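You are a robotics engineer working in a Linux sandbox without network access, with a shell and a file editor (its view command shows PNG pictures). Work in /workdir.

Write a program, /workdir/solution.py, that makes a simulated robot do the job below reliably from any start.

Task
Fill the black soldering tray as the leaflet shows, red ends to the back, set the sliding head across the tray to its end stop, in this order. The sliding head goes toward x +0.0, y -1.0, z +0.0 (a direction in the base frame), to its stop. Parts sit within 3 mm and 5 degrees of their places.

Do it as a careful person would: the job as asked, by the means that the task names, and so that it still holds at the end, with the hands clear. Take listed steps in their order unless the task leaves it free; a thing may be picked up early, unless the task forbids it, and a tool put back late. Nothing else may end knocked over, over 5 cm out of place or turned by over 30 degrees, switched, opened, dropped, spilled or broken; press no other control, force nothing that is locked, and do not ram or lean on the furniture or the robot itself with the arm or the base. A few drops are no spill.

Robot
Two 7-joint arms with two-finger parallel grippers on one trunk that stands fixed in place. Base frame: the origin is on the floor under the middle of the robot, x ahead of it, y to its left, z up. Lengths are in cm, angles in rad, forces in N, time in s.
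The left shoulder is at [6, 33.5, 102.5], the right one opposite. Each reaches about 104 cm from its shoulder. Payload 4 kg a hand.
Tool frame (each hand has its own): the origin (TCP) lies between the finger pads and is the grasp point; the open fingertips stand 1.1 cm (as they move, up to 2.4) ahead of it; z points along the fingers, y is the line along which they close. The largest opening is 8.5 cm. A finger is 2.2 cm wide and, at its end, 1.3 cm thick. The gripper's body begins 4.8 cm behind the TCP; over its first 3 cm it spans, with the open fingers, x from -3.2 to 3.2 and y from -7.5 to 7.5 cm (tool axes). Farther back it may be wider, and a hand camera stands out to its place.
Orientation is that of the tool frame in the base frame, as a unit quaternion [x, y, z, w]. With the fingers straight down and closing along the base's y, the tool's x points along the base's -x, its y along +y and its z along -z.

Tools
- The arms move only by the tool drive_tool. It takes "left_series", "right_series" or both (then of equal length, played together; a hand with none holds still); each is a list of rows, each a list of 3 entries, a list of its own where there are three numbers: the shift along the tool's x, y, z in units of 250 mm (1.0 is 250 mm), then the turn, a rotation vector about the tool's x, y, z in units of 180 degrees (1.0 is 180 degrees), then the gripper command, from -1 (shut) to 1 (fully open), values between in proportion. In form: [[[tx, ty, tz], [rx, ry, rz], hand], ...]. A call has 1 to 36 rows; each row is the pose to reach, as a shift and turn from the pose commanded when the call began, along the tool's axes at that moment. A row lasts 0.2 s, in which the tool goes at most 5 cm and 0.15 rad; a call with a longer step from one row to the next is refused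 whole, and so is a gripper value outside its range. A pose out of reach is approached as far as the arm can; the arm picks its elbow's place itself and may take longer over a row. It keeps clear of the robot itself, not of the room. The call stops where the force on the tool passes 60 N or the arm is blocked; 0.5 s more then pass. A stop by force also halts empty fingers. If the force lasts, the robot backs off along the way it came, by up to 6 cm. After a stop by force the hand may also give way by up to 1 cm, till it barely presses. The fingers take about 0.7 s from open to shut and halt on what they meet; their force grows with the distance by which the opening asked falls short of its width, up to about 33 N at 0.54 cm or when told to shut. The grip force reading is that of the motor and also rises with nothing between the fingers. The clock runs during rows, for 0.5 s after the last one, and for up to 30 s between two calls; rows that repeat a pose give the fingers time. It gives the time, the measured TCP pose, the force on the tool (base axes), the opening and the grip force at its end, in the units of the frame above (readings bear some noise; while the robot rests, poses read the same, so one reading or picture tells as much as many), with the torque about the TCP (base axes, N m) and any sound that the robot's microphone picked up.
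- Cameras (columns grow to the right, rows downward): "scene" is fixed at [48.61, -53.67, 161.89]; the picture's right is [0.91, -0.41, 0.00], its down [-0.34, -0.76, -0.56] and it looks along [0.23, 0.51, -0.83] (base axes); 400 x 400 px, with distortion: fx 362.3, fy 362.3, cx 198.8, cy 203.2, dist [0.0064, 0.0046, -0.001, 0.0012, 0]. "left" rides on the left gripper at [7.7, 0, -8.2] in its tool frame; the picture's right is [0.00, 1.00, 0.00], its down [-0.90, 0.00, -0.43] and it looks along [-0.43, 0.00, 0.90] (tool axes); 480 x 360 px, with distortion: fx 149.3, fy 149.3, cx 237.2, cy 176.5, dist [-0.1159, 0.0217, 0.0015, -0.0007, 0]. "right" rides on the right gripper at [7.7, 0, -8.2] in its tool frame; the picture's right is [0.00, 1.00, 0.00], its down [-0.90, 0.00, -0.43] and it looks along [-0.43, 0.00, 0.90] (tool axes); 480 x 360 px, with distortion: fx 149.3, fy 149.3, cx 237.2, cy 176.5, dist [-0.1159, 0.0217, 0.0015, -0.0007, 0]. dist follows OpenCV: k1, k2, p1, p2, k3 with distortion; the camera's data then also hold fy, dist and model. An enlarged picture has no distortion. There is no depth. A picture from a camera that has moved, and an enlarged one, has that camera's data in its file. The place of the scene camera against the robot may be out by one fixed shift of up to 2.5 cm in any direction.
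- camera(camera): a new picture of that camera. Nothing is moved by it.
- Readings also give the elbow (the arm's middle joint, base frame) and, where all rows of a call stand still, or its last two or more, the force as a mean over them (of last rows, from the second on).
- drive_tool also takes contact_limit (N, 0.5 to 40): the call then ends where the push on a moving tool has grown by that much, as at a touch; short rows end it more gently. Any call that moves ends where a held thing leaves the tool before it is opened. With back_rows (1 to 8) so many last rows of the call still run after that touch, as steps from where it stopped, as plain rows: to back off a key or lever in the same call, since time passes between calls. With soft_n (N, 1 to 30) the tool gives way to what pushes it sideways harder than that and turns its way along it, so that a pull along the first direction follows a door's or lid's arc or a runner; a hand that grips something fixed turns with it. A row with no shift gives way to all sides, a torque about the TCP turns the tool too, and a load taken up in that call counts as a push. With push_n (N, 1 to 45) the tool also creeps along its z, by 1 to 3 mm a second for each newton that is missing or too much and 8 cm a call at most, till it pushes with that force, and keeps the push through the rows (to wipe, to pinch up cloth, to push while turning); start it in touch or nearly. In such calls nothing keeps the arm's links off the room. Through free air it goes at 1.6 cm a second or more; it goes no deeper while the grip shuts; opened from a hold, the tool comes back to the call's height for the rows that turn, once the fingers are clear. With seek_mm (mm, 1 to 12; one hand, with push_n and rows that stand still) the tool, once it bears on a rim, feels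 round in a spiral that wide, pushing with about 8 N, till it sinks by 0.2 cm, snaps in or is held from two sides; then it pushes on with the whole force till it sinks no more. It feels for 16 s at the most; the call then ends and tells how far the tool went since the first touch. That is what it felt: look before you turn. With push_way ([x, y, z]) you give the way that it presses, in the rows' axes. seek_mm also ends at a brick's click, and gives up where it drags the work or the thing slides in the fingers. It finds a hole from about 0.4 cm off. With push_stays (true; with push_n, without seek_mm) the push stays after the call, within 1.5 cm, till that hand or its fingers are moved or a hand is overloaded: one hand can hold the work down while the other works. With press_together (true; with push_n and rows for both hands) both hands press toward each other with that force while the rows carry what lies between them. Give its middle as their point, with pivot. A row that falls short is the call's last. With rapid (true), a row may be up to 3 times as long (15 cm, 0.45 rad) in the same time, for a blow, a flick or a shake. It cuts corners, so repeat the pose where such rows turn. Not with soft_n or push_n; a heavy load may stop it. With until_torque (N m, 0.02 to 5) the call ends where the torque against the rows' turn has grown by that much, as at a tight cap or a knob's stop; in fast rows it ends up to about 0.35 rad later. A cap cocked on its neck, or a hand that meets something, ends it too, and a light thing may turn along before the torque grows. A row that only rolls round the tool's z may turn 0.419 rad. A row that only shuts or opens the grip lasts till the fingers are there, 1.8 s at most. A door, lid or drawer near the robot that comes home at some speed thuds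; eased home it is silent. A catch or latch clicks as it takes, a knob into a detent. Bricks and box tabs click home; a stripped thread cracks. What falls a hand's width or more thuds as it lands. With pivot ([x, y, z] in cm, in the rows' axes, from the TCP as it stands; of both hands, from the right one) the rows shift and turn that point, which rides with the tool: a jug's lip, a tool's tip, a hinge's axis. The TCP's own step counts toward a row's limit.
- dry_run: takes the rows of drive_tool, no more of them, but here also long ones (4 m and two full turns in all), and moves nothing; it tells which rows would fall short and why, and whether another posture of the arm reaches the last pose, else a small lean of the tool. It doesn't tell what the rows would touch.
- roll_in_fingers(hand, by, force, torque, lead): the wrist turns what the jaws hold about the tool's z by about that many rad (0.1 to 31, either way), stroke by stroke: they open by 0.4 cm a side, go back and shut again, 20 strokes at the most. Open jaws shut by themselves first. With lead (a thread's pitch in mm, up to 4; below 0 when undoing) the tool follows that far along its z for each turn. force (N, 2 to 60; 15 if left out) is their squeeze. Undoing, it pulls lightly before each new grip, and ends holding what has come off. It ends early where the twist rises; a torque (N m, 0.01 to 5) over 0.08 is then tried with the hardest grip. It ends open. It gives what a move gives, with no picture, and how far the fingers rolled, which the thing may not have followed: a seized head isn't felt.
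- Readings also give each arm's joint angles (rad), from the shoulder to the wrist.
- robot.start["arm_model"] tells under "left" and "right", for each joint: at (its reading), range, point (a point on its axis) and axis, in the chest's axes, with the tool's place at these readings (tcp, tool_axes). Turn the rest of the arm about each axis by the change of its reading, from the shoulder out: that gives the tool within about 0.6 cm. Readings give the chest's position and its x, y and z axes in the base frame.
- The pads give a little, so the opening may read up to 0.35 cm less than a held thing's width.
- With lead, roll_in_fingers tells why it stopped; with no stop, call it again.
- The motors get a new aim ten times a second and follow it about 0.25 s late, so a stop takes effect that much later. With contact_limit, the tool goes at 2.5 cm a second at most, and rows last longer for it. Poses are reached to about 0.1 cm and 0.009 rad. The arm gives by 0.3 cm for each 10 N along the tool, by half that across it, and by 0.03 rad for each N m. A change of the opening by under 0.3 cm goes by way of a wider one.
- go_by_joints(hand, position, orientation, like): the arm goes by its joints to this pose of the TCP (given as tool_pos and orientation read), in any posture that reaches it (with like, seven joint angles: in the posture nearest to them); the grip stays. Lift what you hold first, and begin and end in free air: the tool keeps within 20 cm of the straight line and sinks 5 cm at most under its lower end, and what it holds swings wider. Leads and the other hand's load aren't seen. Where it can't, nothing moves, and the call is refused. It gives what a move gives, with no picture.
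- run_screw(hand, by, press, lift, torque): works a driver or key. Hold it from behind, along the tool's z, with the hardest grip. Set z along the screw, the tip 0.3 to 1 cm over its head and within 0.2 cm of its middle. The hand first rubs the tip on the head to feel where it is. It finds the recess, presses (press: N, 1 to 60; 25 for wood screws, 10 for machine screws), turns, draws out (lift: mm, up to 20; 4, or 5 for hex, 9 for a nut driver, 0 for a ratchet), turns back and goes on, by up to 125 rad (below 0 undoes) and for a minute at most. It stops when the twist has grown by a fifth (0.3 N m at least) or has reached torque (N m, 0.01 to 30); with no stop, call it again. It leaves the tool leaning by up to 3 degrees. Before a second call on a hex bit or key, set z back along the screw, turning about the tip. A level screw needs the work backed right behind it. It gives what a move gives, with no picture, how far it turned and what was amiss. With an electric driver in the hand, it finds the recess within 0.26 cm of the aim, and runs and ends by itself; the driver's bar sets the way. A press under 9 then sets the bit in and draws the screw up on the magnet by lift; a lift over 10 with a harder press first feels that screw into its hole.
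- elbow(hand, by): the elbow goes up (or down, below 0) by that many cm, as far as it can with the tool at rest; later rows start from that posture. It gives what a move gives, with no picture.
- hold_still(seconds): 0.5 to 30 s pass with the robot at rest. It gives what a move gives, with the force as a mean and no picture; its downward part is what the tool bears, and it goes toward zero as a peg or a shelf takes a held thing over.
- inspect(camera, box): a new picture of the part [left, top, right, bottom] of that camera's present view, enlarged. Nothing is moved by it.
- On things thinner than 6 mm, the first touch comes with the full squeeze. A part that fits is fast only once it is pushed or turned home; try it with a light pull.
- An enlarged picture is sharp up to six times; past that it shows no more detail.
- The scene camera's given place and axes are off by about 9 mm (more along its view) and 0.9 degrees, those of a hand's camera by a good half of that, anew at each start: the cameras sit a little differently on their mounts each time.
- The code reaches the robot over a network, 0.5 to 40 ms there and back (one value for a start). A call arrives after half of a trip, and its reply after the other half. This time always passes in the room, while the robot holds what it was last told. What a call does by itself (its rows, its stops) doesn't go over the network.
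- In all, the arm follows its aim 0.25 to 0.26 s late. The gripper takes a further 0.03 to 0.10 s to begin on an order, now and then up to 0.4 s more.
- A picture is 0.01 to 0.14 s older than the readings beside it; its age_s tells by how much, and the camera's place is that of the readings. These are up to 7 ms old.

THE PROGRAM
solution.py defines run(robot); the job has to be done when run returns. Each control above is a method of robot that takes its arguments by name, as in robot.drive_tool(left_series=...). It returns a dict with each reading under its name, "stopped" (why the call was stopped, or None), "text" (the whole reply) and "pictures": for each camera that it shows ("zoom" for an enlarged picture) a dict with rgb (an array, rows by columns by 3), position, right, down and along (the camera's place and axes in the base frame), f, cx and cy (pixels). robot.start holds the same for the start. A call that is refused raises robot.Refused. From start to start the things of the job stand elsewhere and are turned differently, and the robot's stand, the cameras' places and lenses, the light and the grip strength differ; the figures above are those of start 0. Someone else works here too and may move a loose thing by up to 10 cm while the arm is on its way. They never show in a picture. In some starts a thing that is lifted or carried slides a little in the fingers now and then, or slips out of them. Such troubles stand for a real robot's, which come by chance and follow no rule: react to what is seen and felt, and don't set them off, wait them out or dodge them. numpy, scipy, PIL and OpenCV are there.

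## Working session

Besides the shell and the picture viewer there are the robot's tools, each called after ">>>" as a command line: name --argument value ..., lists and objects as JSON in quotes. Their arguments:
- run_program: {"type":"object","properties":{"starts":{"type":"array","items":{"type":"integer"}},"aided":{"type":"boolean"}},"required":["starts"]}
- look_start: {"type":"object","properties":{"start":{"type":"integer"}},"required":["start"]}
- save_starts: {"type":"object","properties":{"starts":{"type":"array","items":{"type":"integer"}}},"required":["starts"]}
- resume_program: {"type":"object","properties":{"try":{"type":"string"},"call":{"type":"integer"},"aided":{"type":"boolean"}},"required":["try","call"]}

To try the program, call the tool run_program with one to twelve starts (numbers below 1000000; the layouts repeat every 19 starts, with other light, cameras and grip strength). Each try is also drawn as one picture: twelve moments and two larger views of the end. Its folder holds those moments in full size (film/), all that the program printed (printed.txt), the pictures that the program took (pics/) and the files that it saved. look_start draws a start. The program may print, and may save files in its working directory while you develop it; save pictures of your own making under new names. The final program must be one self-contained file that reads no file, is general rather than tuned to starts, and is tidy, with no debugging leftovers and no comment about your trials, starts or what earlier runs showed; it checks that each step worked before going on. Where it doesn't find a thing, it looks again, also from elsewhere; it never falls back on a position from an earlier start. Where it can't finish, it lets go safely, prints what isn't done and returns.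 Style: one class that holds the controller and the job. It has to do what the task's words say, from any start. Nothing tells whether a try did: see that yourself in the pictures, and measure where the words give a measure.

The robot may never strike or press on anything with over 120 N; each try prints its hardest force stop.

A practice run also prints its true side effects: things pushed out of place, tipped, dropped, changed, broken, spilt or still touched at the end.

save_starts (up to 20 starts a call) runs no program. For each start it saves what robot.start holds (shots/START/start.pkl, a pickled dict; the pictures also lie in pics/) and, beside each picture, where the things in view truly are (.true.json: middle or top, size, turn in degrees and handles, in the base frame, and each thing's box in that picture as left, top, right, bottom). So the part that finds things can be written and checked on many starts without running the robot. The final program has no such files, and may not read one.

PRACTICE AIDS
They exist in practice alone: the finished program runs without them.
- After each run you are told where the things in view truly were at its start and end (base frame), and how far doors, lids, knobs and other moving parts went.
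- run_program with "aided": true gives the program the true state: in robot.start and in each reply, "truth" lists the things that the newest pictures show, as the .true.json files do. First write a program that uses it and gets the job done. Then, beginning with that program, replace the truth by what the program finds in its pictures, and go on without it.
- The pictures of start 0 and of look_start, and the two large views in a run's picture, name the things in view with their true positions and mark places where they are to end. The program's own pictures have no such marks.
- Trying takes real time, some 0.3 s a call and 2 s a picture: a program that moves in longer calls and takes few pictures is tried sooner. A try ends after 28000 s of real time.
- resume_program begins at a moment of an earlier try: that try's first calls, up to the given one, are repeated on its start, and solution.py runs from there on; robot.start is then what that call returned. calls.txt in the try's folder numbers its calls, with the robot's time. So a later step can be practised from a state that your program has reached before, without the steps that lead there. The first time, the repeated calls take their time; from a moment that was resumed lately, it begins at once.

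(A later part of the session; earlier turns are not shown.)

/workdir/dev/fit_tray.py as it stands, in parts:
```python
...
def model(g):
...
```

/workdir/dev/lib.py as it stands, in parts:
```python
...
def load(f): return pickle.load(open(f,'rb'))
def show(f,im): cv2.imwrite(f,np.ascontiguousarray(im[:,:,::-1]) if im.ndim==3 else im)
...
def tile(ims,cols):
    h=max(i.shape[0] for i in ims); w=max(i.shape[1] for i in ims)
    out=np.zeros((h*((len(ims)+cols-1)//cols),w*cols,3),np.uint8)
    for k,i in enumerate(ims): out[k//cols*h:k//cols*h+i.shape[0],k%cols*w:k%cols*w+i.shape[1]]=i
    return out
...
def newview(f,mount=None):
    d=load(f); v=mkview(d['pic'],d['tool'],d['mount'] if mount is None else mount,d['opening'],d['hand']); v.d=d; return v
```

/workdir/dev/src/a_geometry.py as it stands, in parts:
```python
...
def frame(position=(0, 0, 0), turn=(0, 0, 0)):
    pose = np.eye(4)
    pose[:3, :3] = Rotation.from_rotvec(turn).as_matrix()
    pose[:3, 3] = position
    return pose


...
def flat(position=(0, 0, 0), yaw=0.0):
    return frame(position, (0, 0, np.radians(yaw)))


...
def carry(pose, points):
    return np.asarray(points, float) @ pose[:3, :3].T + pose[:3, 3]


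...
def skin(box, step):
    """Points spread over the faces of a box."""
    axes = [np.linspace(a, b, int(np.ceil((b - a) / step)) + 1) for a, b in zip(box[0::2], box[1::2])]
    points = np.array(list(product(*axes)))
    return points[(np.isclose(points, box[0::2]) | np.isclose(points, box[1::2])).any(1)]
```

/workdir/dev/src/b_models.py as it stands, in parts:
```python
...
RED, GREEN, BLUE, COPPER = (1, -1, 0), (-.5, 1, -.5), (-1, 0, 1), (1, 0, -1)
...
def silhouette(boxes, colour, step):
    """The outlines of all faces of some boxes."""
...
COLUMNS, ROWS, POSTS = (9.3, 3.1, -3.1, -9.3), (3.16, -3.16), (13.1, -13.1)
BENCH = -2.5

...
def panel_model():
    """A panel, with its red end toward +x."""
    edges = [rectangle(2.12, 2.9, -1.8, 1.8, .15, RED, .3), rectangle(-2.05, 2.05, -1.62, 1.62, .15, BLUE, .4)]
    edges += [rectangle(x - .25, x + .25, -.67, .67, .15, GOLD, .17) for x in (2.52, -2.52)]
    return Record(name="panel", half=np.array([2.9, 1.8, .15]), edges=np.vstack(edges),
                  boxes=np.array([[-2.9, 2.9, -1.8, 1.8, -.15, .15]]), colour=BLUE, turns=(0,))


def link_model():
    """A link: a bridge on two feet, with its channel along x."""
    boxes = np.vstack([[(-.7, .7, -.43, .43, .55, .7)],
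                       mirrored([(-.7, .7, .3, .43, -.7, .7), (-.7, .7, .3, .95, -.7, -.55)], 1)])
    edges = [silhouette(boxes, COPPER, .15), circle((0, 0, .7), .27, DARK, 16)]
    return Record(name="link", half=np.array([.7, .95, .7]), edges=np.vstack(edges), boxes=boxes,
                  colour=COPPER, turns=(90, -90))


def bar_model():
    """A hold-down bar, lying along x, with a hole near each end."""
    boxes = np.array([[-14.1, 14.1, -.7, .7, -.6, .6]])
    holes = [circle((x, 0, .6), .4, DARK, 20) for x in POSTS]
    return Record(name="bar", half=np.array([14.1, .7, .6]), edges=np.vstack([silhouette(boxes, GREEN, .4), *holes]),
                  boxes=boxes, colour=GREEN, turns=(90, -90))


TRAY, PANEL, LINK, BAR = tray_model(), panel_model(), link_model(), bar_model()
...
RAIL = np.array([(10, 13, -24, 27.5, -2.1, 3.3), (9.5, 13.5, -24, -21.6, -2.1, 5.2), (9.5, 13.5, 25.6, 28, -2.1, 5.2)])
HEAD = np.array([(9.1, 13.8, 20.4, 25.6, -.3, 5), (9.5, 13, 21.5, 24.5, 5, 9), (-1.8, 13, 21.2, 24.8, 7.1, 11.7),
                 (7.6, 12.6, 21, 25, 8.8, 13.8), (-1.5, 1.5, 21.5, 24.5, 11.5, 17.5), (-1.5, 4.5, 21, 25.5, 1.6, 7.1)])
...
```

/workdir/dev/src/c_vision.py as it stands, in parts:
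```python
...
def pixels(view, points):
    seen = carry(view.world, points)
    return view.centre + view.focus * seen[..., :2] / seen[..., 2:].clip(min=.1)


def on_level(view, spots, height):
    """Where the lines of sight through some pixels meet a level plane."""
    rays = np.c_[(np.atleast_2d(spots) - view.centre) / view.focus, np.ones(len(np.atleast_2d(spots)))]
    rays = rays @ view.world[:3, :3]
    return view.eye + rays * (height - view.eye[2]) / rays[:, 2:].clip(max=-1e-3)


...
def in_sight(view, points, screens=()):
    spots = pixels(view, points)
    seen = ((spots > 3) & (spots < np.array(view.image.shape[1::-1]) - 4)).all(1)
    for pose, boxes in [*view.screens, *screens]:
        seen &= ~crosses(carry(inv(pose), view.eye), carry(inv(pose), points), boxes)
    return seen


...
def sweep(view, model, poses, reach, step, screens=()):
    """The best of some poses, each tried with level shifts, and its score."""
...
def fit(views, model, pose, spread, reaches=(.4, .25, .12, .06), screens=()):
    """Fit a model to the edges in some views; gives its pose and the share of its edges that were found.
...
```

```bash
cd /workdir; cat dev/src/d_robot.py; echo ------; cat dev/tail.py; echo ------; cat dev/t_survey.py; echo ------; cat dev/lib.py
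```

```text
# ---------------------------------------------------------------- the job

class Mishap(Exception):
    """A step did not go as planned."""


class TrayJob:
    POSTURE = [0.3, 0.5, -0.1, 1.4, 0.0, 1.1, -0.3]

    def __init__(self, robot):
        self.robot = robot
        self.state = robot.start
        self.lens = {hand: robot.start["pictures"][hand] for hand in HANDS}
        self.mount = {hand: MOUNT for hand in HANDS}
        self.asked = {hand: FULL_OPENING for hand in HANDS}
        self.held = {hand: None for hand in HANDS}
        self.tray = None

    # ------------------------------------------------------------ readings and plain moves

    def tool(self, hand):
        return frame(self.state[f"{hand}_tool_pos"], Rotation.from_quat(self.state[f"{hand}_orientation"]).as_rotvec())

    def opening(self, hand):
        return float(np.clip(self.state[f"{hand}_gripper_width"], 0, FULL_OPENING))

    def drive(self, hand, poses, **options):
        """Drive through some poses, one row each; tells whether the tool got to the last."""
        grip = 2 * self.asked[hand] / FULL_OPENING - 1
        for first in range(0, len(poses), 36):
            part, here = poses[first:first + 36], inv(self.tool(hand))
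            steps = [twist(here @ pose) for pose in part]
            rows = [[(step[:3] / 25).tolist(), (step[3:] / np.pi).tolist(), grip] for step in steps]
            self.state = self.robot.drive_tool(**{f"{hand}_series": rows}, **options)
            if self.state["stopped"] or distance(self.tool(hand), part[-1]) > 1 or angle(self.tool(hand), part[-1]) > 4:
                return False
        return True

    def move(self, hand, goal, step=3.0, **options):
        return self.drive(hand, between(hand, self.tool(hand), goal, step) + [goal], **options)

    def set_opening(self, hand, opening):
        self.asked[hand] = opening
        self.drive(hand, [self.tool(hand)])

    def home_pose(self, hand):
        return leaning((48, 33 * SIDE[hand], 105), 0, 10)

    def go_by_joints(self, hand, goal):
        self.state = self.robot.go_by_joints(hand=hand, position=goal[:3, 3].tolist(), like=self.POSTURE,
                                             orientation=Rotation.from_matrix(goal[:3, :3]).as_quat().tolist())

    # ------------------------------------------------------------ travelling

    def room(self, hand, tool, boxes):
        """How far the hand, with what it holds, stays from some boxes in the tray's frame."""
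        points, part = gripper_skin(round(self.opening(hand), 1)), self.held[hand]
        if part:
            points = np.vstack([points, carry(part.hold, skin(np.outer(part.model.half, (-1, 1)).ravel(), 1))])
        return gap(carry(inv(self.tray) @ tool, points), boxes)

    def is_free(self, hand, start, goal, margin):
        boxes = np.vstack([RAIL, HEAD, CLUTTER])
        longest = max(REACH, stretch(hand, start), stretch(hand, goal)) + .01
        return all(stretch(hand, pose) < longest and self.room(hand, pose, boxes) > margin
                   for pose in between(hand, start, goal, 1.5))

    def detours(self, hand, pose):
        """Places to which the hand can withdraw from a pose in a straight line."""
        shifts = [(0, 0, 0), (0, 0, 4), (0, 0, 9), (-3, 0, 16), (-5, 0, 24), (-13, 0, 3), (-20, 0, 6), (0, 8 * SIDE[hand], 4)]
        places = [shifted(pose, shift) for shift in shifts] + [pose @ frame((0, 0, -back)) for back in (8, 16, 24)]
        margin = min(1.2, self.room(hand, pose, np.vstack([RAIL, HEAD, CLUTTER])) - .15)
        return [place for place in places if stretch(hand, place) < REACH + .1 and self.is_free(hand, pose, place, margin)]

    def travel(self, hand, goal):
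        """Go to a pose by the shortest way found that keeps clear of the machine."""
        start = self.tool(hand)
        if self.is_free(hand, start, goal, 1.2):
            stations = [start, goal]
        else:
            ways = sorted(product(self.detours(hand, start), self.detours(hand, goal)),
                          key=lambda way: distance(start, way[0]) + distance(*way) + distance(way[1], goal))
            way = next((way for way in ways if self.is_free(hand, *way, 1.2)), None)
            if way is None:
                raise Mishap("there is no clear way for the hand")
            stations = [start, *way, goal]
        poses = [pose for a, b in zip(stations, stations[1:]) for pose in between(hand, a, b)]
        if not self.drive(hand, poses + [goal]):
            raise Mishap("the arm did not get through")

    # ------------------------------------------------------------ looking

    def look(self, hand, point, radius):
        """An enlarged picture of the surroundings of a point."""
        lens, tool = self.lens[hand], self.tool(hand)
        world = inv(tool @ self.mount[hand])
        x, y, depth = carry(world, point)
        off = np.array([x, y]) / depth
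        squeeze = 1 + lens["dist"][0] * (off @ off) + lens["dist"][1] * (off @ off) ** 2
        size = np.array(lens["rgb"].shape[1::-1])
        half = size / size[1] * np.clip(lens["f"] * np.arctan(radius / depth), 27, size[1] / 2 - 1)
        middle = np.clip((lens["cx"], lens["cy"]) + lens["f"] * off * squeeze, half, size - half)
        box = [int(side) for side in (*(middle - half), *(middle + half))]
        picture = self.robot.inspect(camera=hand, box=box)["pictures"]["zoom"]
        return Record(image=np.log(cv2.GaussianBlur(picture["rgb"].astype(np.float32), (0, 0), .7) + 20),
                      focus=picture["f"], centre=np.array([picture["cx"], picture["cy"]]), world=world,
                      eye=inv(world)[:3, 3], tool=tool, screens=[(tool, gripper_boxes(self.opening(hand)))])

    def viewpoints(self, hand, point, away):
        """Tool poses from which the camera sees a point from so far away, the steepest views first."""
        sight = carry(MOUNT, away * unit(np.array([0, -.12, 1])))
        solid = np.vstack([RAIL, HEAD])
        for lean, yaw in product((20, 30, 40, 50), (0, -30, 30, -60, 60, -90)):
            pose = leaning((0, 0, 0), yaw * SIDE[hand], lean)
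            pose[:3, 3] = point - carry(pose, sight)
            eye, aim = carry(inv(self.tray), [(pose @ MOUNT)[:3, 3], point])
            if (stretch(hand, pose) < REACH - .5 and self.room(hand, pose, np.vstack([solid, CLUTTER])) > 1.5
                    and not crosses(eye, aim[None], solid + np.tile((-.8, .8), 3))[0]):
                yield pose

    def find_fingertips(self, hand):
        """The point between the open fingertips, in the camera's frame."""
        for x, y in ((62, 38), (56, 44), (66, 30), (58, 22)):
            self.move(hand, leaning((x, y * SIDE[hand], 104), 0, 28))
            model, tips = pads_model(self.opening(hand)), self.tool(hand) @ frame((0, 0, fingertip(self.opening(hand))))
            view = self.look(hand, carry(tips, (0, 0, -.7)), 5.5)
            view.screens = []
            tips, _ = sweep(view, model, [tips @ frame((0, 0, z)) for z in np.arange(-2, 2.1, .2)], 1.5, .1)
            tips, quality = fit([view], model, tips, (1, 1, 1, .003, .003, .01), (.25, .12, .06))
            self.note("pads", quality, twist(inv(view.tool) @ tips))
            if quality > .65:
                return (view.world @ tips)[:3, 3]
        raise Mishap("the camera does not show the fingers")

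    def find_tray(self, hand):
        """Search the bench for the tray, from one place after another."""
        for x, y in ((52, 8), (52, -5), (58, 25), (45, 12)):
            self.move(hand, leaning((x, y * SIDE[hand], 104), 0, 25))
            guess = flat((x + 18, 0, 76))
            view = self.look(hand, guess[:3, 3], 35)
            pose, _ = sweep(view, TRAY.border, [guess @ flat(yaw=yaw) for yaw in range(-15, 16, 5)], 22, .6)
            pose, quality = fit([view], TRAY.border, pose, (3, 3, 3, .005, .005, .1), (1.5, 1, .5, .3))
            self.note("tray", quality, twist(pose))
            if quality > .55:
                return pose
        raise Mishap("the tray is not to be found")

    def calibrate(self, hand):
        """Work out how the camera sits on the hand, and where the tray stands, from views of fingers and tray."""
        side, sightings = SIDE[hand], []
        tips, tips_on_tool = self.find_fingertips(hand), np.array([0, 0, fingertip(self.opening(hand))])
        self.mount[hand] = shifted(MOUNT, tips_on_tool - carry(MOUNT, tips))
        if self.tray is None:
            self.tray = self.find_tray(hand)
        for place, yaw, lean in (((-6, 3, 11), 0, 20), ((-1, 2, 11), -90, 22), ((-6, 2, 11), -170, 5),
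                                 ((-10, 6, 9), -30, 32), ((-5, 4, 10), 45, 12)):
            self.travel(hand, leaning(carry(self.tray, np.multiply(place, (1, side, 1))), yaw * side, lean))
            view = self.look(hand, self.tray[:3, 3], 15)
            pose, _ = sweep(view, TRAY, [shifted(self.tray, (0, 0, z)) for z in (0, -.4, .4, -.8, .8)], 1.6, .2)
            pose, quality = fit([view], TRAY, pose, (1, 1, 1, .01, .01, .03), (.3, .2, .12, .06))
            self.note("sighting", quality, twist(pose))
            if quality > .5:
                sightings.append((view.tool, view.world @ pose))
            if len(sightings) == 4:
                break
        if len(sightings) < 3:
            raise Mishap("the tray is not seen well enough")

        def unpack(x):
            return self.mount[hand] @ frame(x[:3], x[3:6]), flat(x[6:9], x[9])

        def misses(x):
            mount, tray = unpack(x)
            seen = [twist(inv(tray) @ tool @ mount @ pose) * (1, 1, 1, 15, 15, 30) for tool, pose in sightings]
            return np.concatenate([*seen, 3 * (carry(mount, tips) - tips_on_tool)])

        result = least_squares(misses, np.r_[np.zeros(6), self.tray[:3, 3], 0], loss="soft_l1", f_scale=.1)
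        self.mount[hand], self.tray = unpack(result.x)
        self.note("calib", hand, result.x, np.sqrt((result.fun[:-3].reshape(-1, 6) ** 2).mean(0)), len(sightings), result.fun[-3:] / 3)

------

import pickle as _pickle
_log=open('log.txt','w',buffering=1)
def log(*a): print(*a,file=_log)
np.set_printoptions(suppress=True,precision=3,linewidth=190)
class Spy:
    def __init__(s,robot):
        s.robot=robot; s.start=robot.start; s.Refused=robot.Refused; s.n=0; s.truth=None; s.t=0
    def __getattr__(s,name):
        f=getattr(s.robot,name)
        def g(**k):
            try: r=f(**k)
            except s.Refused as e:
                log('REFUSED',name,e); raise
            s.n+=1; s.last=r; s.t=r.get('time',s.t)
            if r.get('truth') is not None: s.truth=r['truth']
            if name not in('inspect','camera'):
                h='left' if 'left_series' in k or k.get('hand')=='left' else 'right'
                o={a:b for a,b in k.items() if 'series' not in a and a not in('hand','position','orientation','like')}
                if h+'_tool_pos' in r:
                    log(f"  [{s.n}] t={r['time']:.1f} {name[:5]} {h[0]} n={len(k.get(h+'_series',[]))} p={r[h+'_tool_pos']} F={r[h+'_ft_force']} w={r[h+'_gripper_width']} g={r[h+'_grasp_force']} q={np.round(r[h+'_joint angles'],1).tolist()} {o or ''} {r['stopped'] or ''}")
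                t=r['text']
                extra=[l for l in t.split('\n') if not any(l.startswith(p) for p in ('time','left_','right_','chest','left joints allow','right joints allow'))]
                if extra and any(x.strip() for x in extra): log('     TEXT',' | '.join(extra)[:400])
            return r
        return g
class Dev(TrayJob):
    k=0
    def note(s,*a): log('#',*a)
    def look(s,hand,point,radius,*a,**kw):
        v=super().look(hand,point,radius,*a,**kw); s.k+=1; v.k=s.k
        pic=s.robot.last['pictures']['zoom']
        part=s.held[hand]
        import sys
        who=sys._getframe(1).f_code.co_name
        _pickle.dump(dict(pic=pic,tool=v.tool,mount=s.mount[hand],opening=s.opening(hand),hand=hand,tray=s.tray,truth=s.robot.truth,who=who,point=point,hold=None if part is None else (part.model.name,part.hold)),open(f'v{s.k:03d}.pkl','wb'))
        log(f'  [{s.robot.n}] look {s.k} {who} {hand} {np.round(point,1)} r={radius}')
        return v
------
def run(robot):
    j=Dev(Spy(robot)); seen=[]
    for h in HANDS: j.go_by_joints(h,j.home_pose(h))
    for h,spots in (('left',[(-14,8,28),(-14,28,28),(0,35,28),(17,27,28)]),('right',[(-14,-10,28),(0,-32,34)])):
        j.calibrate(h)
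        for x,y,d in spots:
            p=carry(j.tray,(x,y,BENCH)); vp=next(j.viewpoints(h,p,d))
            j.travel(h,vp); j.look(h,p,15 if d<30 else 22); seen+=j.robot.truth
        if h=='left':
            links=list({tuple(t['centre']):t for t in seen if 'link' in t['name']}.values())
            log('LINKS',[(t['centre'],t['yaw']) for t in links])
            for t in sorted(links,key=lambda t:-t['centre'][0])[:2]:
                p=np.array(t['centre']); vp=next(j.viewpoints(h,p,20),None)
                if vp is not None: j.travel(h,vp); j.look(h,p,3)
        j.travel(h,j.home_pose(h))
------
import glob,pickle,sys,os,time
for _f in sorted(glob.glob('/workdir/dev/src/[a-y]_*.py')): exec(open(_f).read())
np.set_printoptions(suppress=True,precision=3,linewidth=170)
def load(f): return pickle.load(open(f,'rb'))
def show(f,im): cv2.imwrite(f,np.ascontiguousarray(im[:,:,::-1]) if im.ndim==3 else im)
def mkview(pic,tool,mount,opening,hand=None):
    T=tool@mount
    return Record(rgb=pic['rgb'],image=np.log(cv2.GaussianBlur(pic['rgb'].astype(np.float32),(0,0),.7)+20),focus=pic['f'],centre=np.array([pic['cx'],pic['cy']]),world=inv(T),eye=T[:3,3],tool=tool,screens=[(tool,gripper_boxes(opening))],opening=opening,hand=hand)
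def oldview(f,mount=None):
    d=load(f); h=d['hand']; r=d['read']
    tool=frame(r[h+'_tool_pos'],Rotation.from_quat(r[h+'_orientation']).as_rotvec())
    return mkview(d['pic'],tool,MOUNT if mount is None else mount,r[h+'_gripper_width'],h)
def overlay(v,P,s=2,col=(255,0,255),im=None,r=20):
    if im is None: im=cv2.resize(v.rgb,None,fx=s,fy=s,interpolation=cv2.INTER_CUBIC)
    for u,w in (pixels(v,P)+.5)*s-.5:
        if abs(u)<5000 and abs(w)<5000: cv2.circle(im,(int(u*16),int(w*16)),r,col,-1,16,4)
    return im
def draw(v,model,T,s=2,col=(255,0,255),im=None,screens=()):
    e,n=shown_edges(v,model,T,screens); return overlay(v,carry(T,e[:,:3]),s,col,im)
def wire(v,T,boxes,s=2,col=(255,0,255),im=None):
    if im is None: im=cv2.resize(v.rgb,None,fx=s,fy=s,interpolation=cv2.INTER_CUBIC)
    for b in boxes:
        C=np.array(list(product(b[0:2],b[2:4],b[4:6]))); uv=(pixels(v,carry(T,C))+.5)*s-.5
        for i in range(8):
            for k in (1,2,4):
                if not i&k and abs(uv[[i,i|k]]).max()<5000: cv2.line(im,tuple((uv[i]*16).astype(int)),tuple((uv[i|k]*16).astype(int)),col,1,16,4)
    return im
def tile(ims,cols):
    h=max(i.shape[0] for i in ims); w=max(i.shape[1] for i in ims)
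    out=np.zeros((h*((len(ims)+cols-1)//cols),w*cols,3),np.uint8)
    for k,i in enumerate(ims): out[k//cols*h:k//cols*h+i.shape[0],k%cols*w:k%cols*w+i.shape[1]]=i
    return out
def yaw(T): return np.degrees(np.arctan2(T[1,0],T[0,0]))
def ortho(v,T,x0,x1,y0,y1,res=0.02,step=1):
    X,Y=np.meshgrid(np.arange(x1,x0,-res),np.arange(y1,y0,-res),indexing='ij')
    uv=pixels(v,carry(T,np.stack([X,Y,0*X],-1))).astype(np.float32)
    im=cv2.remap(v.rgb,uv[...,0],uv[...,1],cv2.INTER_CUBIC)
    xs=np.arange(np.floor(x1/step)*step,x0,-step); ys=np.arange(np.floor(y1/step)*step,y0,-step)
    for x in xs:
        r=int(round((x1-x)/res)); cv2.putText(im,f'{x:g}',(2,r+4),0,0.35,(255,0,255))
        for y in ys: cv2.circle(im,(int(round((y1-y)/res)),r),1,(255,0,255),-1)
    for y in ys: cv2.putText(im,f'{y:g}',(int(round((y1-y)/res))-6,12),0,0.35,(255,0,255))
    return im
def newview(f,mount=None):
    d=load(f); v=mkview(d['pic'],d['tool'],d['mount'] if mount is None else mount,d['opening'],d['hand']); v.d=d; return v
```

```bash
cd /workdir; ls runs; ls runs/009_start6; cat runs/009_start6/log.txt | cut -c1-260 | head -80; cat dev/mont.py
```

```text
002_start1
003_start1
004_start1
005_start1
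006_start1
007_start0
008_start11
008_start15
008_start16
008_start17
008_start2
008_start6
009_start11
009_start12
009_start15
009_start16
009_start6
009_start7
calls.txt
film
film.png
log.txt
pics
printed.txt
solution.py
v001.pkl
v002.pkl
v003.pkl
v004.pkl
v005.pkl
v006.pkl
v007.pkl
v008.pkl
v009.pkl
v010.pkl
v011.pkl
v012.pkl
v013.pkl
v014.pkl
v015.pkl
v016.pkl
v017.pkl
v018.pkl
v019.pkl
  [1] t=8.8 go_by l n=0 p=[47.9, 33.12, 105.07] F=[-0.7, 0.0, -0.1] w=8.53 g=0.1 q=[-0.0, 0.2, -0.0, 1.7, 0.0, 1.1, -0.0]  
  [2] t=16.6 go_by r n=0 p=[48.0, -32.99, 104.98] F=[-0.2, -0.2, -0.4] w=8.51 g=0.0 q=[-0.1, 0.2, -0.1, 1.7, 0.0, 1.1, -0.0]  
  [3] t=18.3 drive l n=6 p=[62.14, 37.8, 103.91] F=[0.2, -0.1, 0.3] w=8.53 g=0.0 q=[-0.1, 0.3, -0.0, 1.6, -0.1, 0.7, 0.2]  
  [4] look 1 find_fingertips left [ 62.3  37.8 103.5] r=5.5
# pads 0.875 [-0.112 -0.021  0.982 -0.    -0.     0.005]
  [5] t=21.8 drive l n=12 p=[52.13, 8.03, 104.03] F=[-0.2, -0.4, -0.1] w=8.53 g=0.0 q=[0.6, 0.3, -0.0, 1.6, 0.3, 0.9, -0.8]  
  [6] look 2 find_tray left [70.  0. 76.] r=35
# tray 0.9819277108433735 [70.238 -1.871 76.377  0.004 -0.004 -0.002]
  [7] t=25.3 drive l n=9 p=[64.24, 1.24, 87.28] F=[0.0, -0.6, 0.0] w=8.53 g=0.1 q=[0.6, 0.8, -0.0, 1.3, 0.3, 0.8, -0.8]  
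  [8] look 3 calibrate left [70.2 -1.9 76.4] r=15
# sighting 0.965625 [70.433 -2.    76.378  0.003  0.006 -0.006]
  [9] t=31.3 drive l n=25 p=[69.17, -0.06, 87.32] F=[0.8, 0.4, 0.2] w=8.53 g=0.0 q=[0.1, 1.1, -0.7, 0.8, 0.3, 1.2, 1.1]  
  [10] look 4 calibrate left [70.2 -1.9 76.4] r=15
# sighting 0.9824561403508771 [70.588 -2.032 76.301  0.005 -0.004 -0.007]
  [11] t=36.5 drive l n=21 p=[64.06, 0.18, 87.41] F=[-0.3, 0.2, -0.5] w=8.53 g=0.0 q=[0.3, 1.2, -0.8, 0.6, 0.6, 1.6, 2.3]  
  [12] look 5 calibrate left [70.2 -1.9 76.4] r=15
# sighting 1.0 [70.56  -2.071 76.327  0.001 -0.006 -0.004]
  [13] t=44.6 drive l n=36 p=[60.13, 4.23, 85.36] F=[0.9, 0.5, -0.2] w=8.53 g=0.0 q=[0.4, 0.6, -0.1, 1.8, 0.2, 0.1, -0.2]  
  [14] look 6 calibrate left [70.2 -1.9 76.4] r=15
# sighting 0.9223300970873787 [70.409 -1.999 76.213  0.007  0.005 -0.006]
# calib left [-0.043  0.069 -0.017  0.006  0.003 -0.006 70.513 -2.026 76.316 -0.007] [0.035 0.034 0.057 0.012 0.014 0.041] 4 [-0.     0.008  0.001]
  [15] t=47.9 drive l n=11 p=[51.5, 6.03, 91.45] F=[0.0, 0.3, -0.4] w=8.53 g=0.0 q=[0.8, 0.5, 0.3, 1.8, 0.1, 0.6, -0.7]  
  [16] look 7 run left [56.5  6.  73.8] r=15
  [17] t=50.0 drive l n=8 p=[51.41, 25.92, 91.22] F=[-0.9, 0.0, 0.4] w=8.53 g=0.0 q=[0.3, 0.3, 0.2, 2.0, 0.0, 0.4, -0.2]  
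  [18] look 8 run left [56.5 26.  73.8] r=15
  [19] t=52.0 drive l n=7 p=[65.38, 33.11, 91.79] F=[0.4, 0.5, -0.4] w=8.53 g=0.0 q=[0.0, 0.6, 0.1, 1.6, -0.1, 0.6, 0.0]  
  [20] look 9 run left [70.5 33.  73.8] r=15
  [21] t=56.6 drive l n=20 p=[82.14, 33.84, 88.57] F=[-0.1, -0.2, 1.1] w=8.53 g=0.2 q=[-0.4, 1.2, -0.6, 0.7, -0.2, 1.1, 1.4]  
  [22] look 10 run left [87.5 25.  73.8] r=15
LINKS [([61.0, 28.5, 74.7], 9.0), ([67.6, 34.0, 74.7], 6.0), ([71.9, 36.0, 74.7], 1.0), ([77.8, 36.4, 74.7], 45.0)]
  [23] t=61.1 drive l n=20 p=[72.79, 36.52, 84.29] F=[-0.1, 0.6, 0.4] w=8.53 g=0.2 q=[-0.0, 0.8, 0.1, 1.4, -0.1, 0.6, 0.1]  
  [24] look 11 run left [77.8 36.4 74.7] r=3
  [25] t=62.3 drive l n=3 p=[67.14, 36.21, 84.62] F=[-0.3, -0.2, -0.2] w=8.53 g=0.2 q=[-0.0, 0.7, 0.0, 1.6, -0.1, 0.5, 0.2]  
  [26] look 12 run left [71.9 36.  74.7] r=3
  [27] t=65.1 drive l n=11 p=[47.73, 32.87, 104.81] F=[1.1, -0.4, 0.3] w=8.53 g=0.0 q=[0.1, 0.1, 0.1, 1.7, -0.0, 1.1, 0.0]  
  [28] t=66.8 drive r n=6 p=[62.01, -38.11, 104.12] F=[-0.5, 0.0, -0.3] w=8.51 g=0.0 q=[-0.1, 0.3, -0.0, 1.6, -0.1, 0.7, 0.2]  
  [29] look 13 find_fingertips right [ 62.2 -38.1 103.8] r=5.5
# pads 0.9375 [ 0.007 -0.012  1.248 -0.001 -0.     0.001]
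  [30] t=70.5 drive r n=14 p=[64.28, -4.88, 87.3] F=[0.5, -0.6, -0.3] w=8.51 g=0.0 q=[0.6, 0.8, 0.1, 1.4, 0.1, 0.7, -0.6]  
  [31] look 14 calibrate right [70.5 -2.  76.3] r=15
# sighting 0.9937694704049844 [70.506 -1.974 76.313 -0.008  0.003  0.001]
  [32] t=76.4 drive r n=25 p=[69.5, -4.31, 87.22] F=[-0.1, 1.4, 0.0] w=8.51 g=0.1 q=[0.1, 1.1, -0.6, 0.8, 0.2, 1.2, 1.2]  
  [33] look 15 calibrate right [70.5 -2.  76.3] r=15
# sighting 0.9816176470588235 [70.515 -2.097 76.392 -0.003 -0.009 -0.001]
  [34] t=81.5 drive r n=21 p=[64.58, -3.98, 87.37] F=[-0.7, -0.2, 0.1] w=8.51 g=0.0 q=[0.3, 1.1, -0.7, 0.7, 0.5, 1.5, 2.3]  
  [35] look 16 calibrate right [70.5 -2.  76.3] r=15
# sighting 1.0 [70.446 -2.073 76.398  0.006 -0.004  0.003]
  [36] t=89.6 drive r n=36 p=[60.61, -8.03, 85.28] F=[-0.1, -1.4, -0.4] w=8.51 g=0.1 q=[0.3, 0.6, -0.1, 1.9, -0.0, 0.1, 0.1]  
  [37] look 17 calibrate right [70.5 -2.  76.3] r=15
# sighting 0.9225806451612903 [70.617 -2.08  76.421 -0.007 -0.003 -0.   ]
# calib right [ 0.107  0.025 -0.002  0.001 -0.007  0.003 70.507 -2.073 76.384 -0.179] [0.061 0.071 0.033 0.018 0.027 0.029] 4 [-0.01   0.017 -0.004]
  [38] t=92.7 drive r n=11 p=[51.23, -11.92, 91.56] F=[-0.1, 0.6, 0.6] w=8.51 g=0.2 q=[0.8, 0.4, 0.4, 1.9, -0.0, 0.6, -0.5]  
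  [39] look 18 run right [ 56.5 -12.   73.9] r=15
  [40] t=95.3 drive r n=10 p=[65.48, -34.12, 97.5] F=[0.6, 0.4, -0.6] w=8.51 g=0.1 q=[0.1, 0.5, 0.3, 1.5, -0.2, 0.8, 0.2]  
  [41] look 19 run right [ 70.4 -34.1  73.9] r=22
  [42] t=97.4 drive r n=8 p=[47.89, -33.15, 105.14] F=[0.0, -0.3, -0.1] w=8.51 g=0.0 q=[0.2, 0.1, 0.3, 1.7, -0.1, 1.1, 0.1]  
import sys
from PIL import Image
out,cols,rot=sys.argv[1],int(sys.argv[2]),int(sys.argv[3])
ims=[Image.open(f).convert('RGB').rotate(rot) for f in sys.argv[4:]]
w=max(i.size[0] for i in ims);h=max(i.size[1] for i in ims)
rows=(len(ims)+cols-1)//cols
im=Image.new('RGB',(cols*w,rows*h))
for i,x in enumerate(ims): im.paste(x,((i%cols)*w,(i//cols)*h))
im.save(out)
```

View /workdir/start0/pics/000_scene.png

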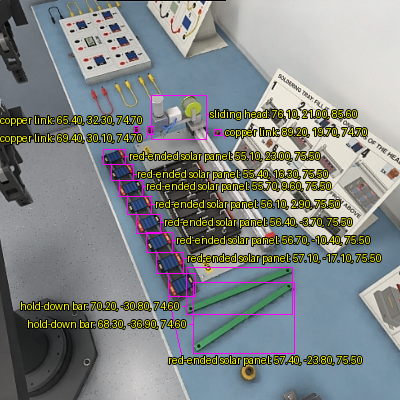

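```bash
cd /workdir; mkdir -p /tmp/w; cat > /tmp/w/a.py <<'E'
exec(open('/workdir/dev/lib.py').read())
for st in (6,11):
    ims=[]
    for f in sorted(glob.glob(f'runs/009_start{st}/v*.pkl')):
        v=newview(f)
        if v.d['who']=='run': ims.append(v.rgb); print(f,v.rgb.shape,v.focus)
    show(f'/tmp/w/s{st}.png',tile(ims,3))
E
python3 /tmp/w/a.py
```

```text
runs/009_start6/v007.pkl (358, 480, 3) 329.4
runs/009_start6/v008.pkl (358, 480, 3) 325.2
runs/009_start6/v009.pkl (358, 480, 3) 333.0
runs/009_start6/v010.pkl (358, 480, 3) 326.0
runs/009_start6/v011.pkl (358, 480, 3) 973.3
runs/009_start6/v012.pkl (358, 480, 3) 975.2
runs/009_start6/v018.pkl (358, 480, 3) 328.2
runs/009_start6/v019.pkl (358, 480, 3) 273.6
runs/009_start11/v007.pkl (358, 480, 3) 339.4
runs/009_start11/v008.pkl (358, 480, 3) 337.5
runs/009_start11/v009.pkl (358, 480, 3) 336.1
runs/009_start11/v010.pkl (358, 480, 3) 337.2
runs/009_start11/v011.pkl (358, 480, 3) 975.2
runs/009_start11/v017.pkl (358, 480, 3) 318.7
runs/009_start11/v018.pkl (358, 480, 3) 268.5
```

View /tmp/w/s11.png

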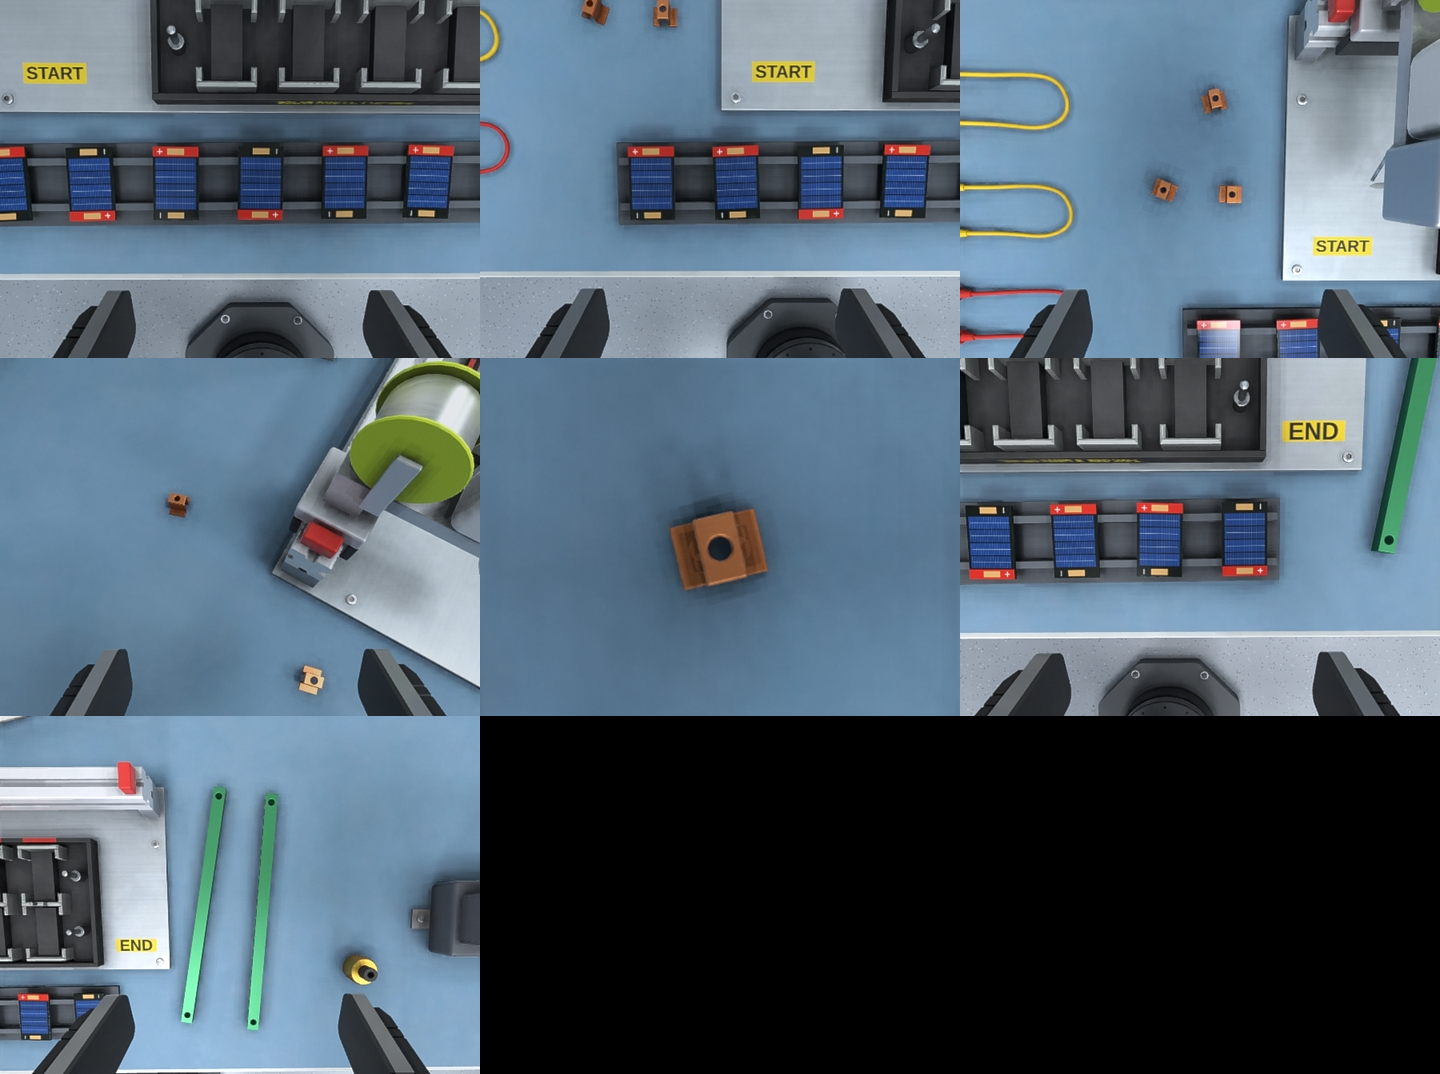

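```bash
cd /workdir; cat > /tmp/w/b.py <<'E'
exec(open('/workdir/dev/lib.py').read())
from collections import defaultdict
S=defaultdict(list)
fs=sorted(glob.glob('runs/00[789]*/v*.pkl'))
print(len(fs))
d=load(fs[8]); print(d['truth'][:3])
for f in fs:
    v=newview(f)
    if not v.d['truth'] or v.d['who'] not in('run','calibrate'): continue
    hsv=cv2.cvtColor(v.rgb,cv2.COLOR_RGB2HSV)
    for t in v.d['truth']:
        if 'yaw' not in t: continue
        n=t['name']; T=flat(t['centre'],t['yaw'])
        if 'panel' in n: P={'red':carry(T,[(-2.5,1.0,.15),(-2.5,-1.0,.15)]),'blue':carry(T,[(0.1,0.4,.15)])}
        elif 'link' in n: P={'link':carry(T,[(0.5,0,.7),(0,.7,-.55),(0,-.7,-.55)])}
        elif 'bar' in n: P={'bar':carry(T,[(5,0,.6),(-5,0,.6)])}
        else: continue
        for k,p in P.items():
            if v.d['who']=='run' and in_sight(v,p).all():
                for u,w in pixels(v,p).round().astype(int): S[k].append(hsv[w,u])
for k,a in S.items():
    a=np.array(a).astype(float); a[:,0]=((a[:,0]*2+60)%360)-60
    print(k,len(a)); print(np.percentile(a,[1,5,25,50,75,95,99],axis=0).T)
E
python3 /tmp/w/b.py
```

```text
232
[{'name': 'red-ended solar panel', 'centre': [55.1, 23.0, 75.5], 'size': [5.8, 3.6, 0.3], 'yaw': -177.0, 'tilt': 0, 'foot_top_z': [75.4, 75.7]}, {'name': 'red-ended solar panel', 'centre': [55.4, 16.3, 75.5], 'size': [5.8, 3.6, 0.3], 'yaw': -175.0, 'tilt': 0, 'foot_top_z': [75.4, 75.7]}, {'name': 'red-ended solar panel', 'centre': [55.7, 9.6, 75.5], 'size': [5.8, 3.6, 0.3], 'yaw': 4.0, 'tilt': 0, 'foot_top_z': [75.4, 75.7]}]
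red 396
[[ -4.3    0.     2.     4.     6.   220.   222.  ]
 [ 49.    94.   156.   191.   203.   212.25 216.05]
 [ 76.65  92.75 176.75 198.   219.25 249.25 255.  ]]
blue 198
[[ 49.4  210.   220.   220.   222.   224.   232.  ]
 [  9.94  18.   141.25 157.5  168.   185.   190.06]
 [ 53.97  67.    89.25 103.   115.   141.15 160.03]]
link 258
[[ 17.14  20.    20.    22.    24.    36.3   46.86]
 [ 50.25  82.7  142.   157.   167.   183.15 201.29]
 [ 71.13  94.7  120.   148.   182.   251.15 255.  ]]
bar 40
[[128.   129.9  136.   142.   144.5  148.   148.  ]
 [110.17 119.6  128.75 134.   136.25 142.1  144.61]
 [112.56 119.75 138.75 161.5  190.75 230.4  239.83]]
```

```bash
cd /workdir; python3 - <<'E'
import re
p='dev/src/b_models.py'; s=open(p).read()
s=s.replace("BENCH = -2.5","BENCH, PLATE, RACK = -2.38, -1.93, -1.0")
s=s.replace('''    return Record(name="panel", half=np.array([2.9, 1.8, .15]), edges=np.vstack(edges),
                  boxes=np.array([[-2.9, 2.9, -1.8, 1.8, -.15, .15]]), colour=BLUE, turns=(0,))
''','''    boxes = np.array([[-2.9, 2.9, -1.8, 1.8, -.15, .15]])
    return Record(name="panel", edges=np.vstack(edges), boxes=boxes, bounds=boxes[0], turns=(0,),
                  patch=Record(hues=(-15, 13), lengths=(2.4, 4.6), centre=(2.5, 0, .15), yaws=(90, -90)))
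''')
s=s.replace('''    return Record(name="link", half=np.array([.7, .95, .7]), edges=np.vstack(edges), boxes=boxes,
                  colour=COPPER, turns=(90, -90))
''','''    return Record(name="link", edges=np.vstack(edges), boxes=boxes, bounds=np.array([-.7, .7, -.95, .95, -.7, .7]),
                  turns=(0, 180),
                  patch=Record(hues=(12, 45), lengths=(1.1, 3.4), centre=(0, 0, 0), yaws=range(0, 180, 12)))
''')
s=s.replace('''    return Record(name="bar", half=np.array([14.1, .7, .6]), edges=np.vstack([silhouette(boxes, GREEN, .4), *holes]),
                  boxes=boxes, colour=GREEN, turns=(90, -90))
''','''    return Record(name="bar", edges=np.vstack([silhouette(boxes, GREEN, .4), *holes]), boxes=boxes, bounds=boxes[0],
                  turns=(0, 180),
                  patch=Record(hues=(115, 165), lengths=(26, 31), centre=(0, 0, .3), yaws=(0,)))
''')
open(p,'w').write(s)
p='dev/src/c_vision.py'; s=open(p).read()
s+='''
def patches(view, patch, height):
    """The middles and directions of the spots in a view that have a certain colour and length."""
    low, high = patch.hues
    coloured = ((2. * view.hsv[..., 0] - low) % 360 <= high - low) & (view.hsv[..., 1] > 50) & (view.hsv[..., 2] > 40)
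    count, labels, sizes, _ = cv2.connectedComponentsWithStats(coloured.astype(np.uint8))
    for label in np.flatnonzero(sizes[1:, cv2.CC_STAT_AREA] > 30) + 1:
        spots = np.argwhere(labels == label)[:, ::-1]
        middle, sides, yaw = cv2.minAreaRect(on_level(view, spots, height)[:, :2].astype(np.float32))
        if patch.lengths[0] < max(sides) < patch.lengths[1]:
            yield spots, yaw + 90 * (sides[1] > sides[0]), np.r_[middle, height]


def find_parts(view, model, supports, screens=()):
    """The poses of all parts of one kind in a view, which may lie at any of some heights."""
    heights = np.array(supports) - model.bounds[4] + model.patch.centre[2]
    for _, yaw, middle in patches(view, model.patch, heights.mean()):
        places = [on_level(view, pixels(view, middle), height)[0] for height in heights]
        poses = [flat(place, yaw + turn) @ frame(np.negative(model.patch.centre))
                 for place in places for turn in model.patch.yaws]
        pose, score = sweep(view, model, poses, .4, .1, screens)
        pose, quality = fit([view], model, pose, (.5, .5, .1, .01, .01, .2), (.2, .12, .06), screens)
        yield pose, quality, score
'''
open(p,'w').write(s)
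p='dev/lib.py'; s=open(p).read()
s=s.replace("Record(rgb=pic['rgb'],","Record(rgb=pic['rgb'],hsv=cv2.cvtColor(cv2.GaussianBlur(pic['rgb'],(0,0),.7),cv2.COLOR_RGB2HSV),")
open(p,'w').write(s)
E
cat > /tmp/w/c.py <<'E'
exec(open('/workdir/dev/lib.py').read())
fs=sorted(glob.glob('runs/00[789]*/v*.pkl'))
R={m.name:[] for m in (PANEL,LINK,BAR)}; FP=[]; MISS=[]
t0=time.time()
for f in fs:
    v=newview(f)
    if v.d['who']!='run': continue
    z=v.d['tray'][2,3]; scr=[(v.d['tray'],np.vstack([RAIL,HEAD]))]
    for m,sup in ((PANEL,(RACK,BENCH)),(LINK,(BENCH,)),(BAR,(BENCH,))):
        tr=[t for t in v.d['truth'] if m.name+'' in t['name'] and 'yaw' in t]; got=set()
        for T,q,sc in find_parts(v,m,np.array(sup)+z):
            d=[norm(T[:3,3]-t['centre']) for t in tr]
            if d and min(d)<1.2:
                t=tr[int(np.argmin(d))]; got.add(int(np.argmin(d)))
                dy=(yaw(T)-t['yaw']+(180 if m is PANEL else 0)); dy=(dy+180)%360-180 if m is PANEL else (dy+90)%180-90
                full=in_sight(v,carry(T,skin(m.bounds,1))).mean()
                R[m.name].append([*(T[:3,3]-t['centre']),dy,q,sc,full])
                if abs(dy)>6 or q<.55: print('odd',f,m.name,T[:3,3],dy,q,sc,full)
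            else: FP.append((q,sc,m.name,f,T[:3,3]))
        for i,t in enumerate(tr):
            if i not in got and in_sight(v,carry(flat(t['centre'],t['yaw']),skin(m.bounds,1)),scr).all(): MISS.append((f,t['name'],t['centre']))
print(time.time()-t0)
for k,a in R.items():
    a=np.array(a); print(k,len(a)); print(np.percentile(a,[0,5,50,95,100],axis=0))
FP.sort(key=lambda x:-x[0]); print(len(FP))
for x in FP[:15]: print(x)
print(MISS)
E
python3 /tmp/w/c.py
```

```text
odd runs/008_start17/v013.pkl link [70.383 33.158 74.745] -18.89984596488327 0.20588235294117646 0.4608700867187233 0.3076923076923077
odd runs/008_start2/v010.pkl panel [57.837 29.949 75.792] 0.7460599635420522 0.5 0.23697675425040896 0.7142857142857143
odd runs/009_start15/v009.pkl panel [53.779 28.17  75.56 ] -0.46096158027648926 0.0 0.6988889097706329 0.14285714285714285
45.9132513999939
panel 184
[[-0.302 -0.292 -0.312 -4.667  0.     0.237  0.143]
 [-0.147 -0.171 -0.264 -1.061  0.794  0.641  0.516]
 [ 0.046 -0.008 -0.037 -0.049  0.927  0.77   1.   ]
 [ 0.251  0.155  0.326  0.951  0.973  0.818  1.   ]
 [ 0.416  0.412  0.417  1.663  0.982  0.833  1.   ]]
link 95
[[ -0.317  -0.186  -0.326 -18.9     0.206   0.381   0.308]
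 [ -0.132  -0.149  -0.263  -1.394   0.742   0.579   0.731]
 [  0.005  -0.024  -0.058   0.136   0.89    0.755   1.   ]
 [  0.155   0.151   0.336   1.779   1.      0.947   1.   ]
 [  0.214   0.358   0.357   3.533   1.      0.97    1.   ]]
bar 20
[[-0.116 -0.08  -0.268 -1.009  0.641  0.51   0.967]
 [-0.097 -0.04  -0.251 -1.006  0.69   0.518  0.979]
 [ 0.033  0.058 -0.068 -0.34   0.898  0.584  1.   ]
 [ 0.15   0.116  0.255  0.189  0.982  0.622  1.   ]
 [ 0.163  0.129  0.29   0.257  1.     0.634  1.   ]]
451
(np.float64(0.921875), np.float64(0.6663294225468056), 'panel', 'runs/009_start16/v018.pkl', array([ 48.932, -22.992,  75.556]))
(np.float64(0.8627450980392157), np.float64(0.40372861307611113), 'link', 'runs/008_start17/v011.pkl', array([112.432,  17.562,  74.767]))
(np.float64(0.8533333333333334), np.float64(0.652462608670361), 'panel', 'runs/009_start15/v018.pkl', array([53.683, -4.098, 74.241]))
(np.float64(0.8444444444444444), np.float64(0.6134019940054026), 'link', 'runs/008_start15/v008.pkl', array([ 56.754, -12.855,  74.506]))
(np.float64(0.8333333333333334), np.float64(0.5126303073754047), 'link', 'runs/009_start11/v007.pkl', array([53.807, 25.839, 74.696]))
(np.float64(0.8222222222222222), np.float64(0.6026251730732717), 'link', 'runs/009_start15/v008.pkl', array([56.561,  7.097, 74.698]))
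(np.float64(0.6862745098039216), np.float64(0.5792382487194566), 'link', 'runs/008_start15/v009.pkl', array([56.511,  7.228, 74.499]))
(np.float64(0.6857142857142857), np.float64(0.39994714443631196), 'link', 'runs/008_start11/v008.pkl', array([54.548, 25.733, 74.494]))
(np.float64(0.6666666666666666), np.float64(0.597971454864248), 'link', 'runs/009_start15/v007.pkl', array([ 56.845, -12.906,  74.716]))
(np.float64(0.6585365853658537), np.float64(0.452179332308754), 'link', 'runs/007_start0/v008.pkl', array([58.491,  9.312, 74.457]))
(np.float64(0.6542056074766355), np.float64(0.41141480486452026), 'link', 'runs/008_start6/v020.pkl', array([57.544, -2.248, 74.623]))
(np.float64(0.651685393258427), np.float64(0.42853286163967186), 'link', 'runs/008_start15/v009.pkl', array([56.291, 21.622, 74.482]))
(np.float64(0.6470588235294118), np.float64(0.33315762645723307), 'link', 'runs/008_start17/v021.pkl', array([ 53.685, -21.171,  74.818]))
(np.float64(0.6283185840707964), np.float64(0.5910727345854195), 'link', 'runs/009_start16/v007.pkl', array([56.202, 24.194, 74.661]))
(np.float64(0.6222222222222222), np.float64(0.39999833186907957), 'link', 'runs/009_start7/v018.pkl', array([ 54.018, -10.993,  74.691]))
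[('runs/007_start0/v007.pkl', 'long panel board', [56.2, -0.4, 74.7]), ('runs/007_start0/v017.pkl', 'long panel board', [56.2, -0.4, 74.7]), ('runs/008_start11/v008.pkl', 'long panel board', [56.8, 8.0, 74.7]), ('runs/008_start15/v008.pkl', 'long panel board', [53.8, 4.7, 74.7]), ('runs/008_start17/v008.pkl', 'long panel board', [56.4, 1.9, 74.7]), ('runs/008_start17/v020.pkl', 'long panel board', [56.4, 1.9, 74.7]), ('runs/008_start2/v008.pkl', 'long panel board', [56.4, 6.6, 74.7]), ('runs/008_start6/v008.pkl', 'long panel board', [54.8, 0.4, 74.7]), ('runs/008_start6/v020.pkl', 'long panel board', [54.8, 0.4, 74.7]), ('runs/009_start11/v007.pkl', 'long panel board', [56.8, 8.0, 74.7]), ('runs/009_start12/v007.pkl', 'long panel board', [54.8, 2.8, 74.7]), ('runs/009_start12/v018.pkl', 'long panel board', [54.8, 2.8, 74.7]), ('runs/009_start15/v007.pkl', 'long panel board', [53.8, 4.7, 74.7]), ('runs/009_start15/v017.pkl', 'long panel board', [53.8, 4.7, 74.7]), ('runs/009_start16/v007.pkl', 'long panel board', [53.7, 0.4, 74.7]), ('runs/009_start16/v017.pkl', 'long panel board', [53.7, 0.4, 74.7]), ('runs/009_start6/v007.pkl', 'long panel board', [54.8, 0.4, 74.7]), ('runs/009_start6/v018.pkl', 'long panel board', [54.8, 0.4, 74.7]), ('runs/009_start7/v007.pkl', 'long panel board', [57.2, 5.6, 74.7])]
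```

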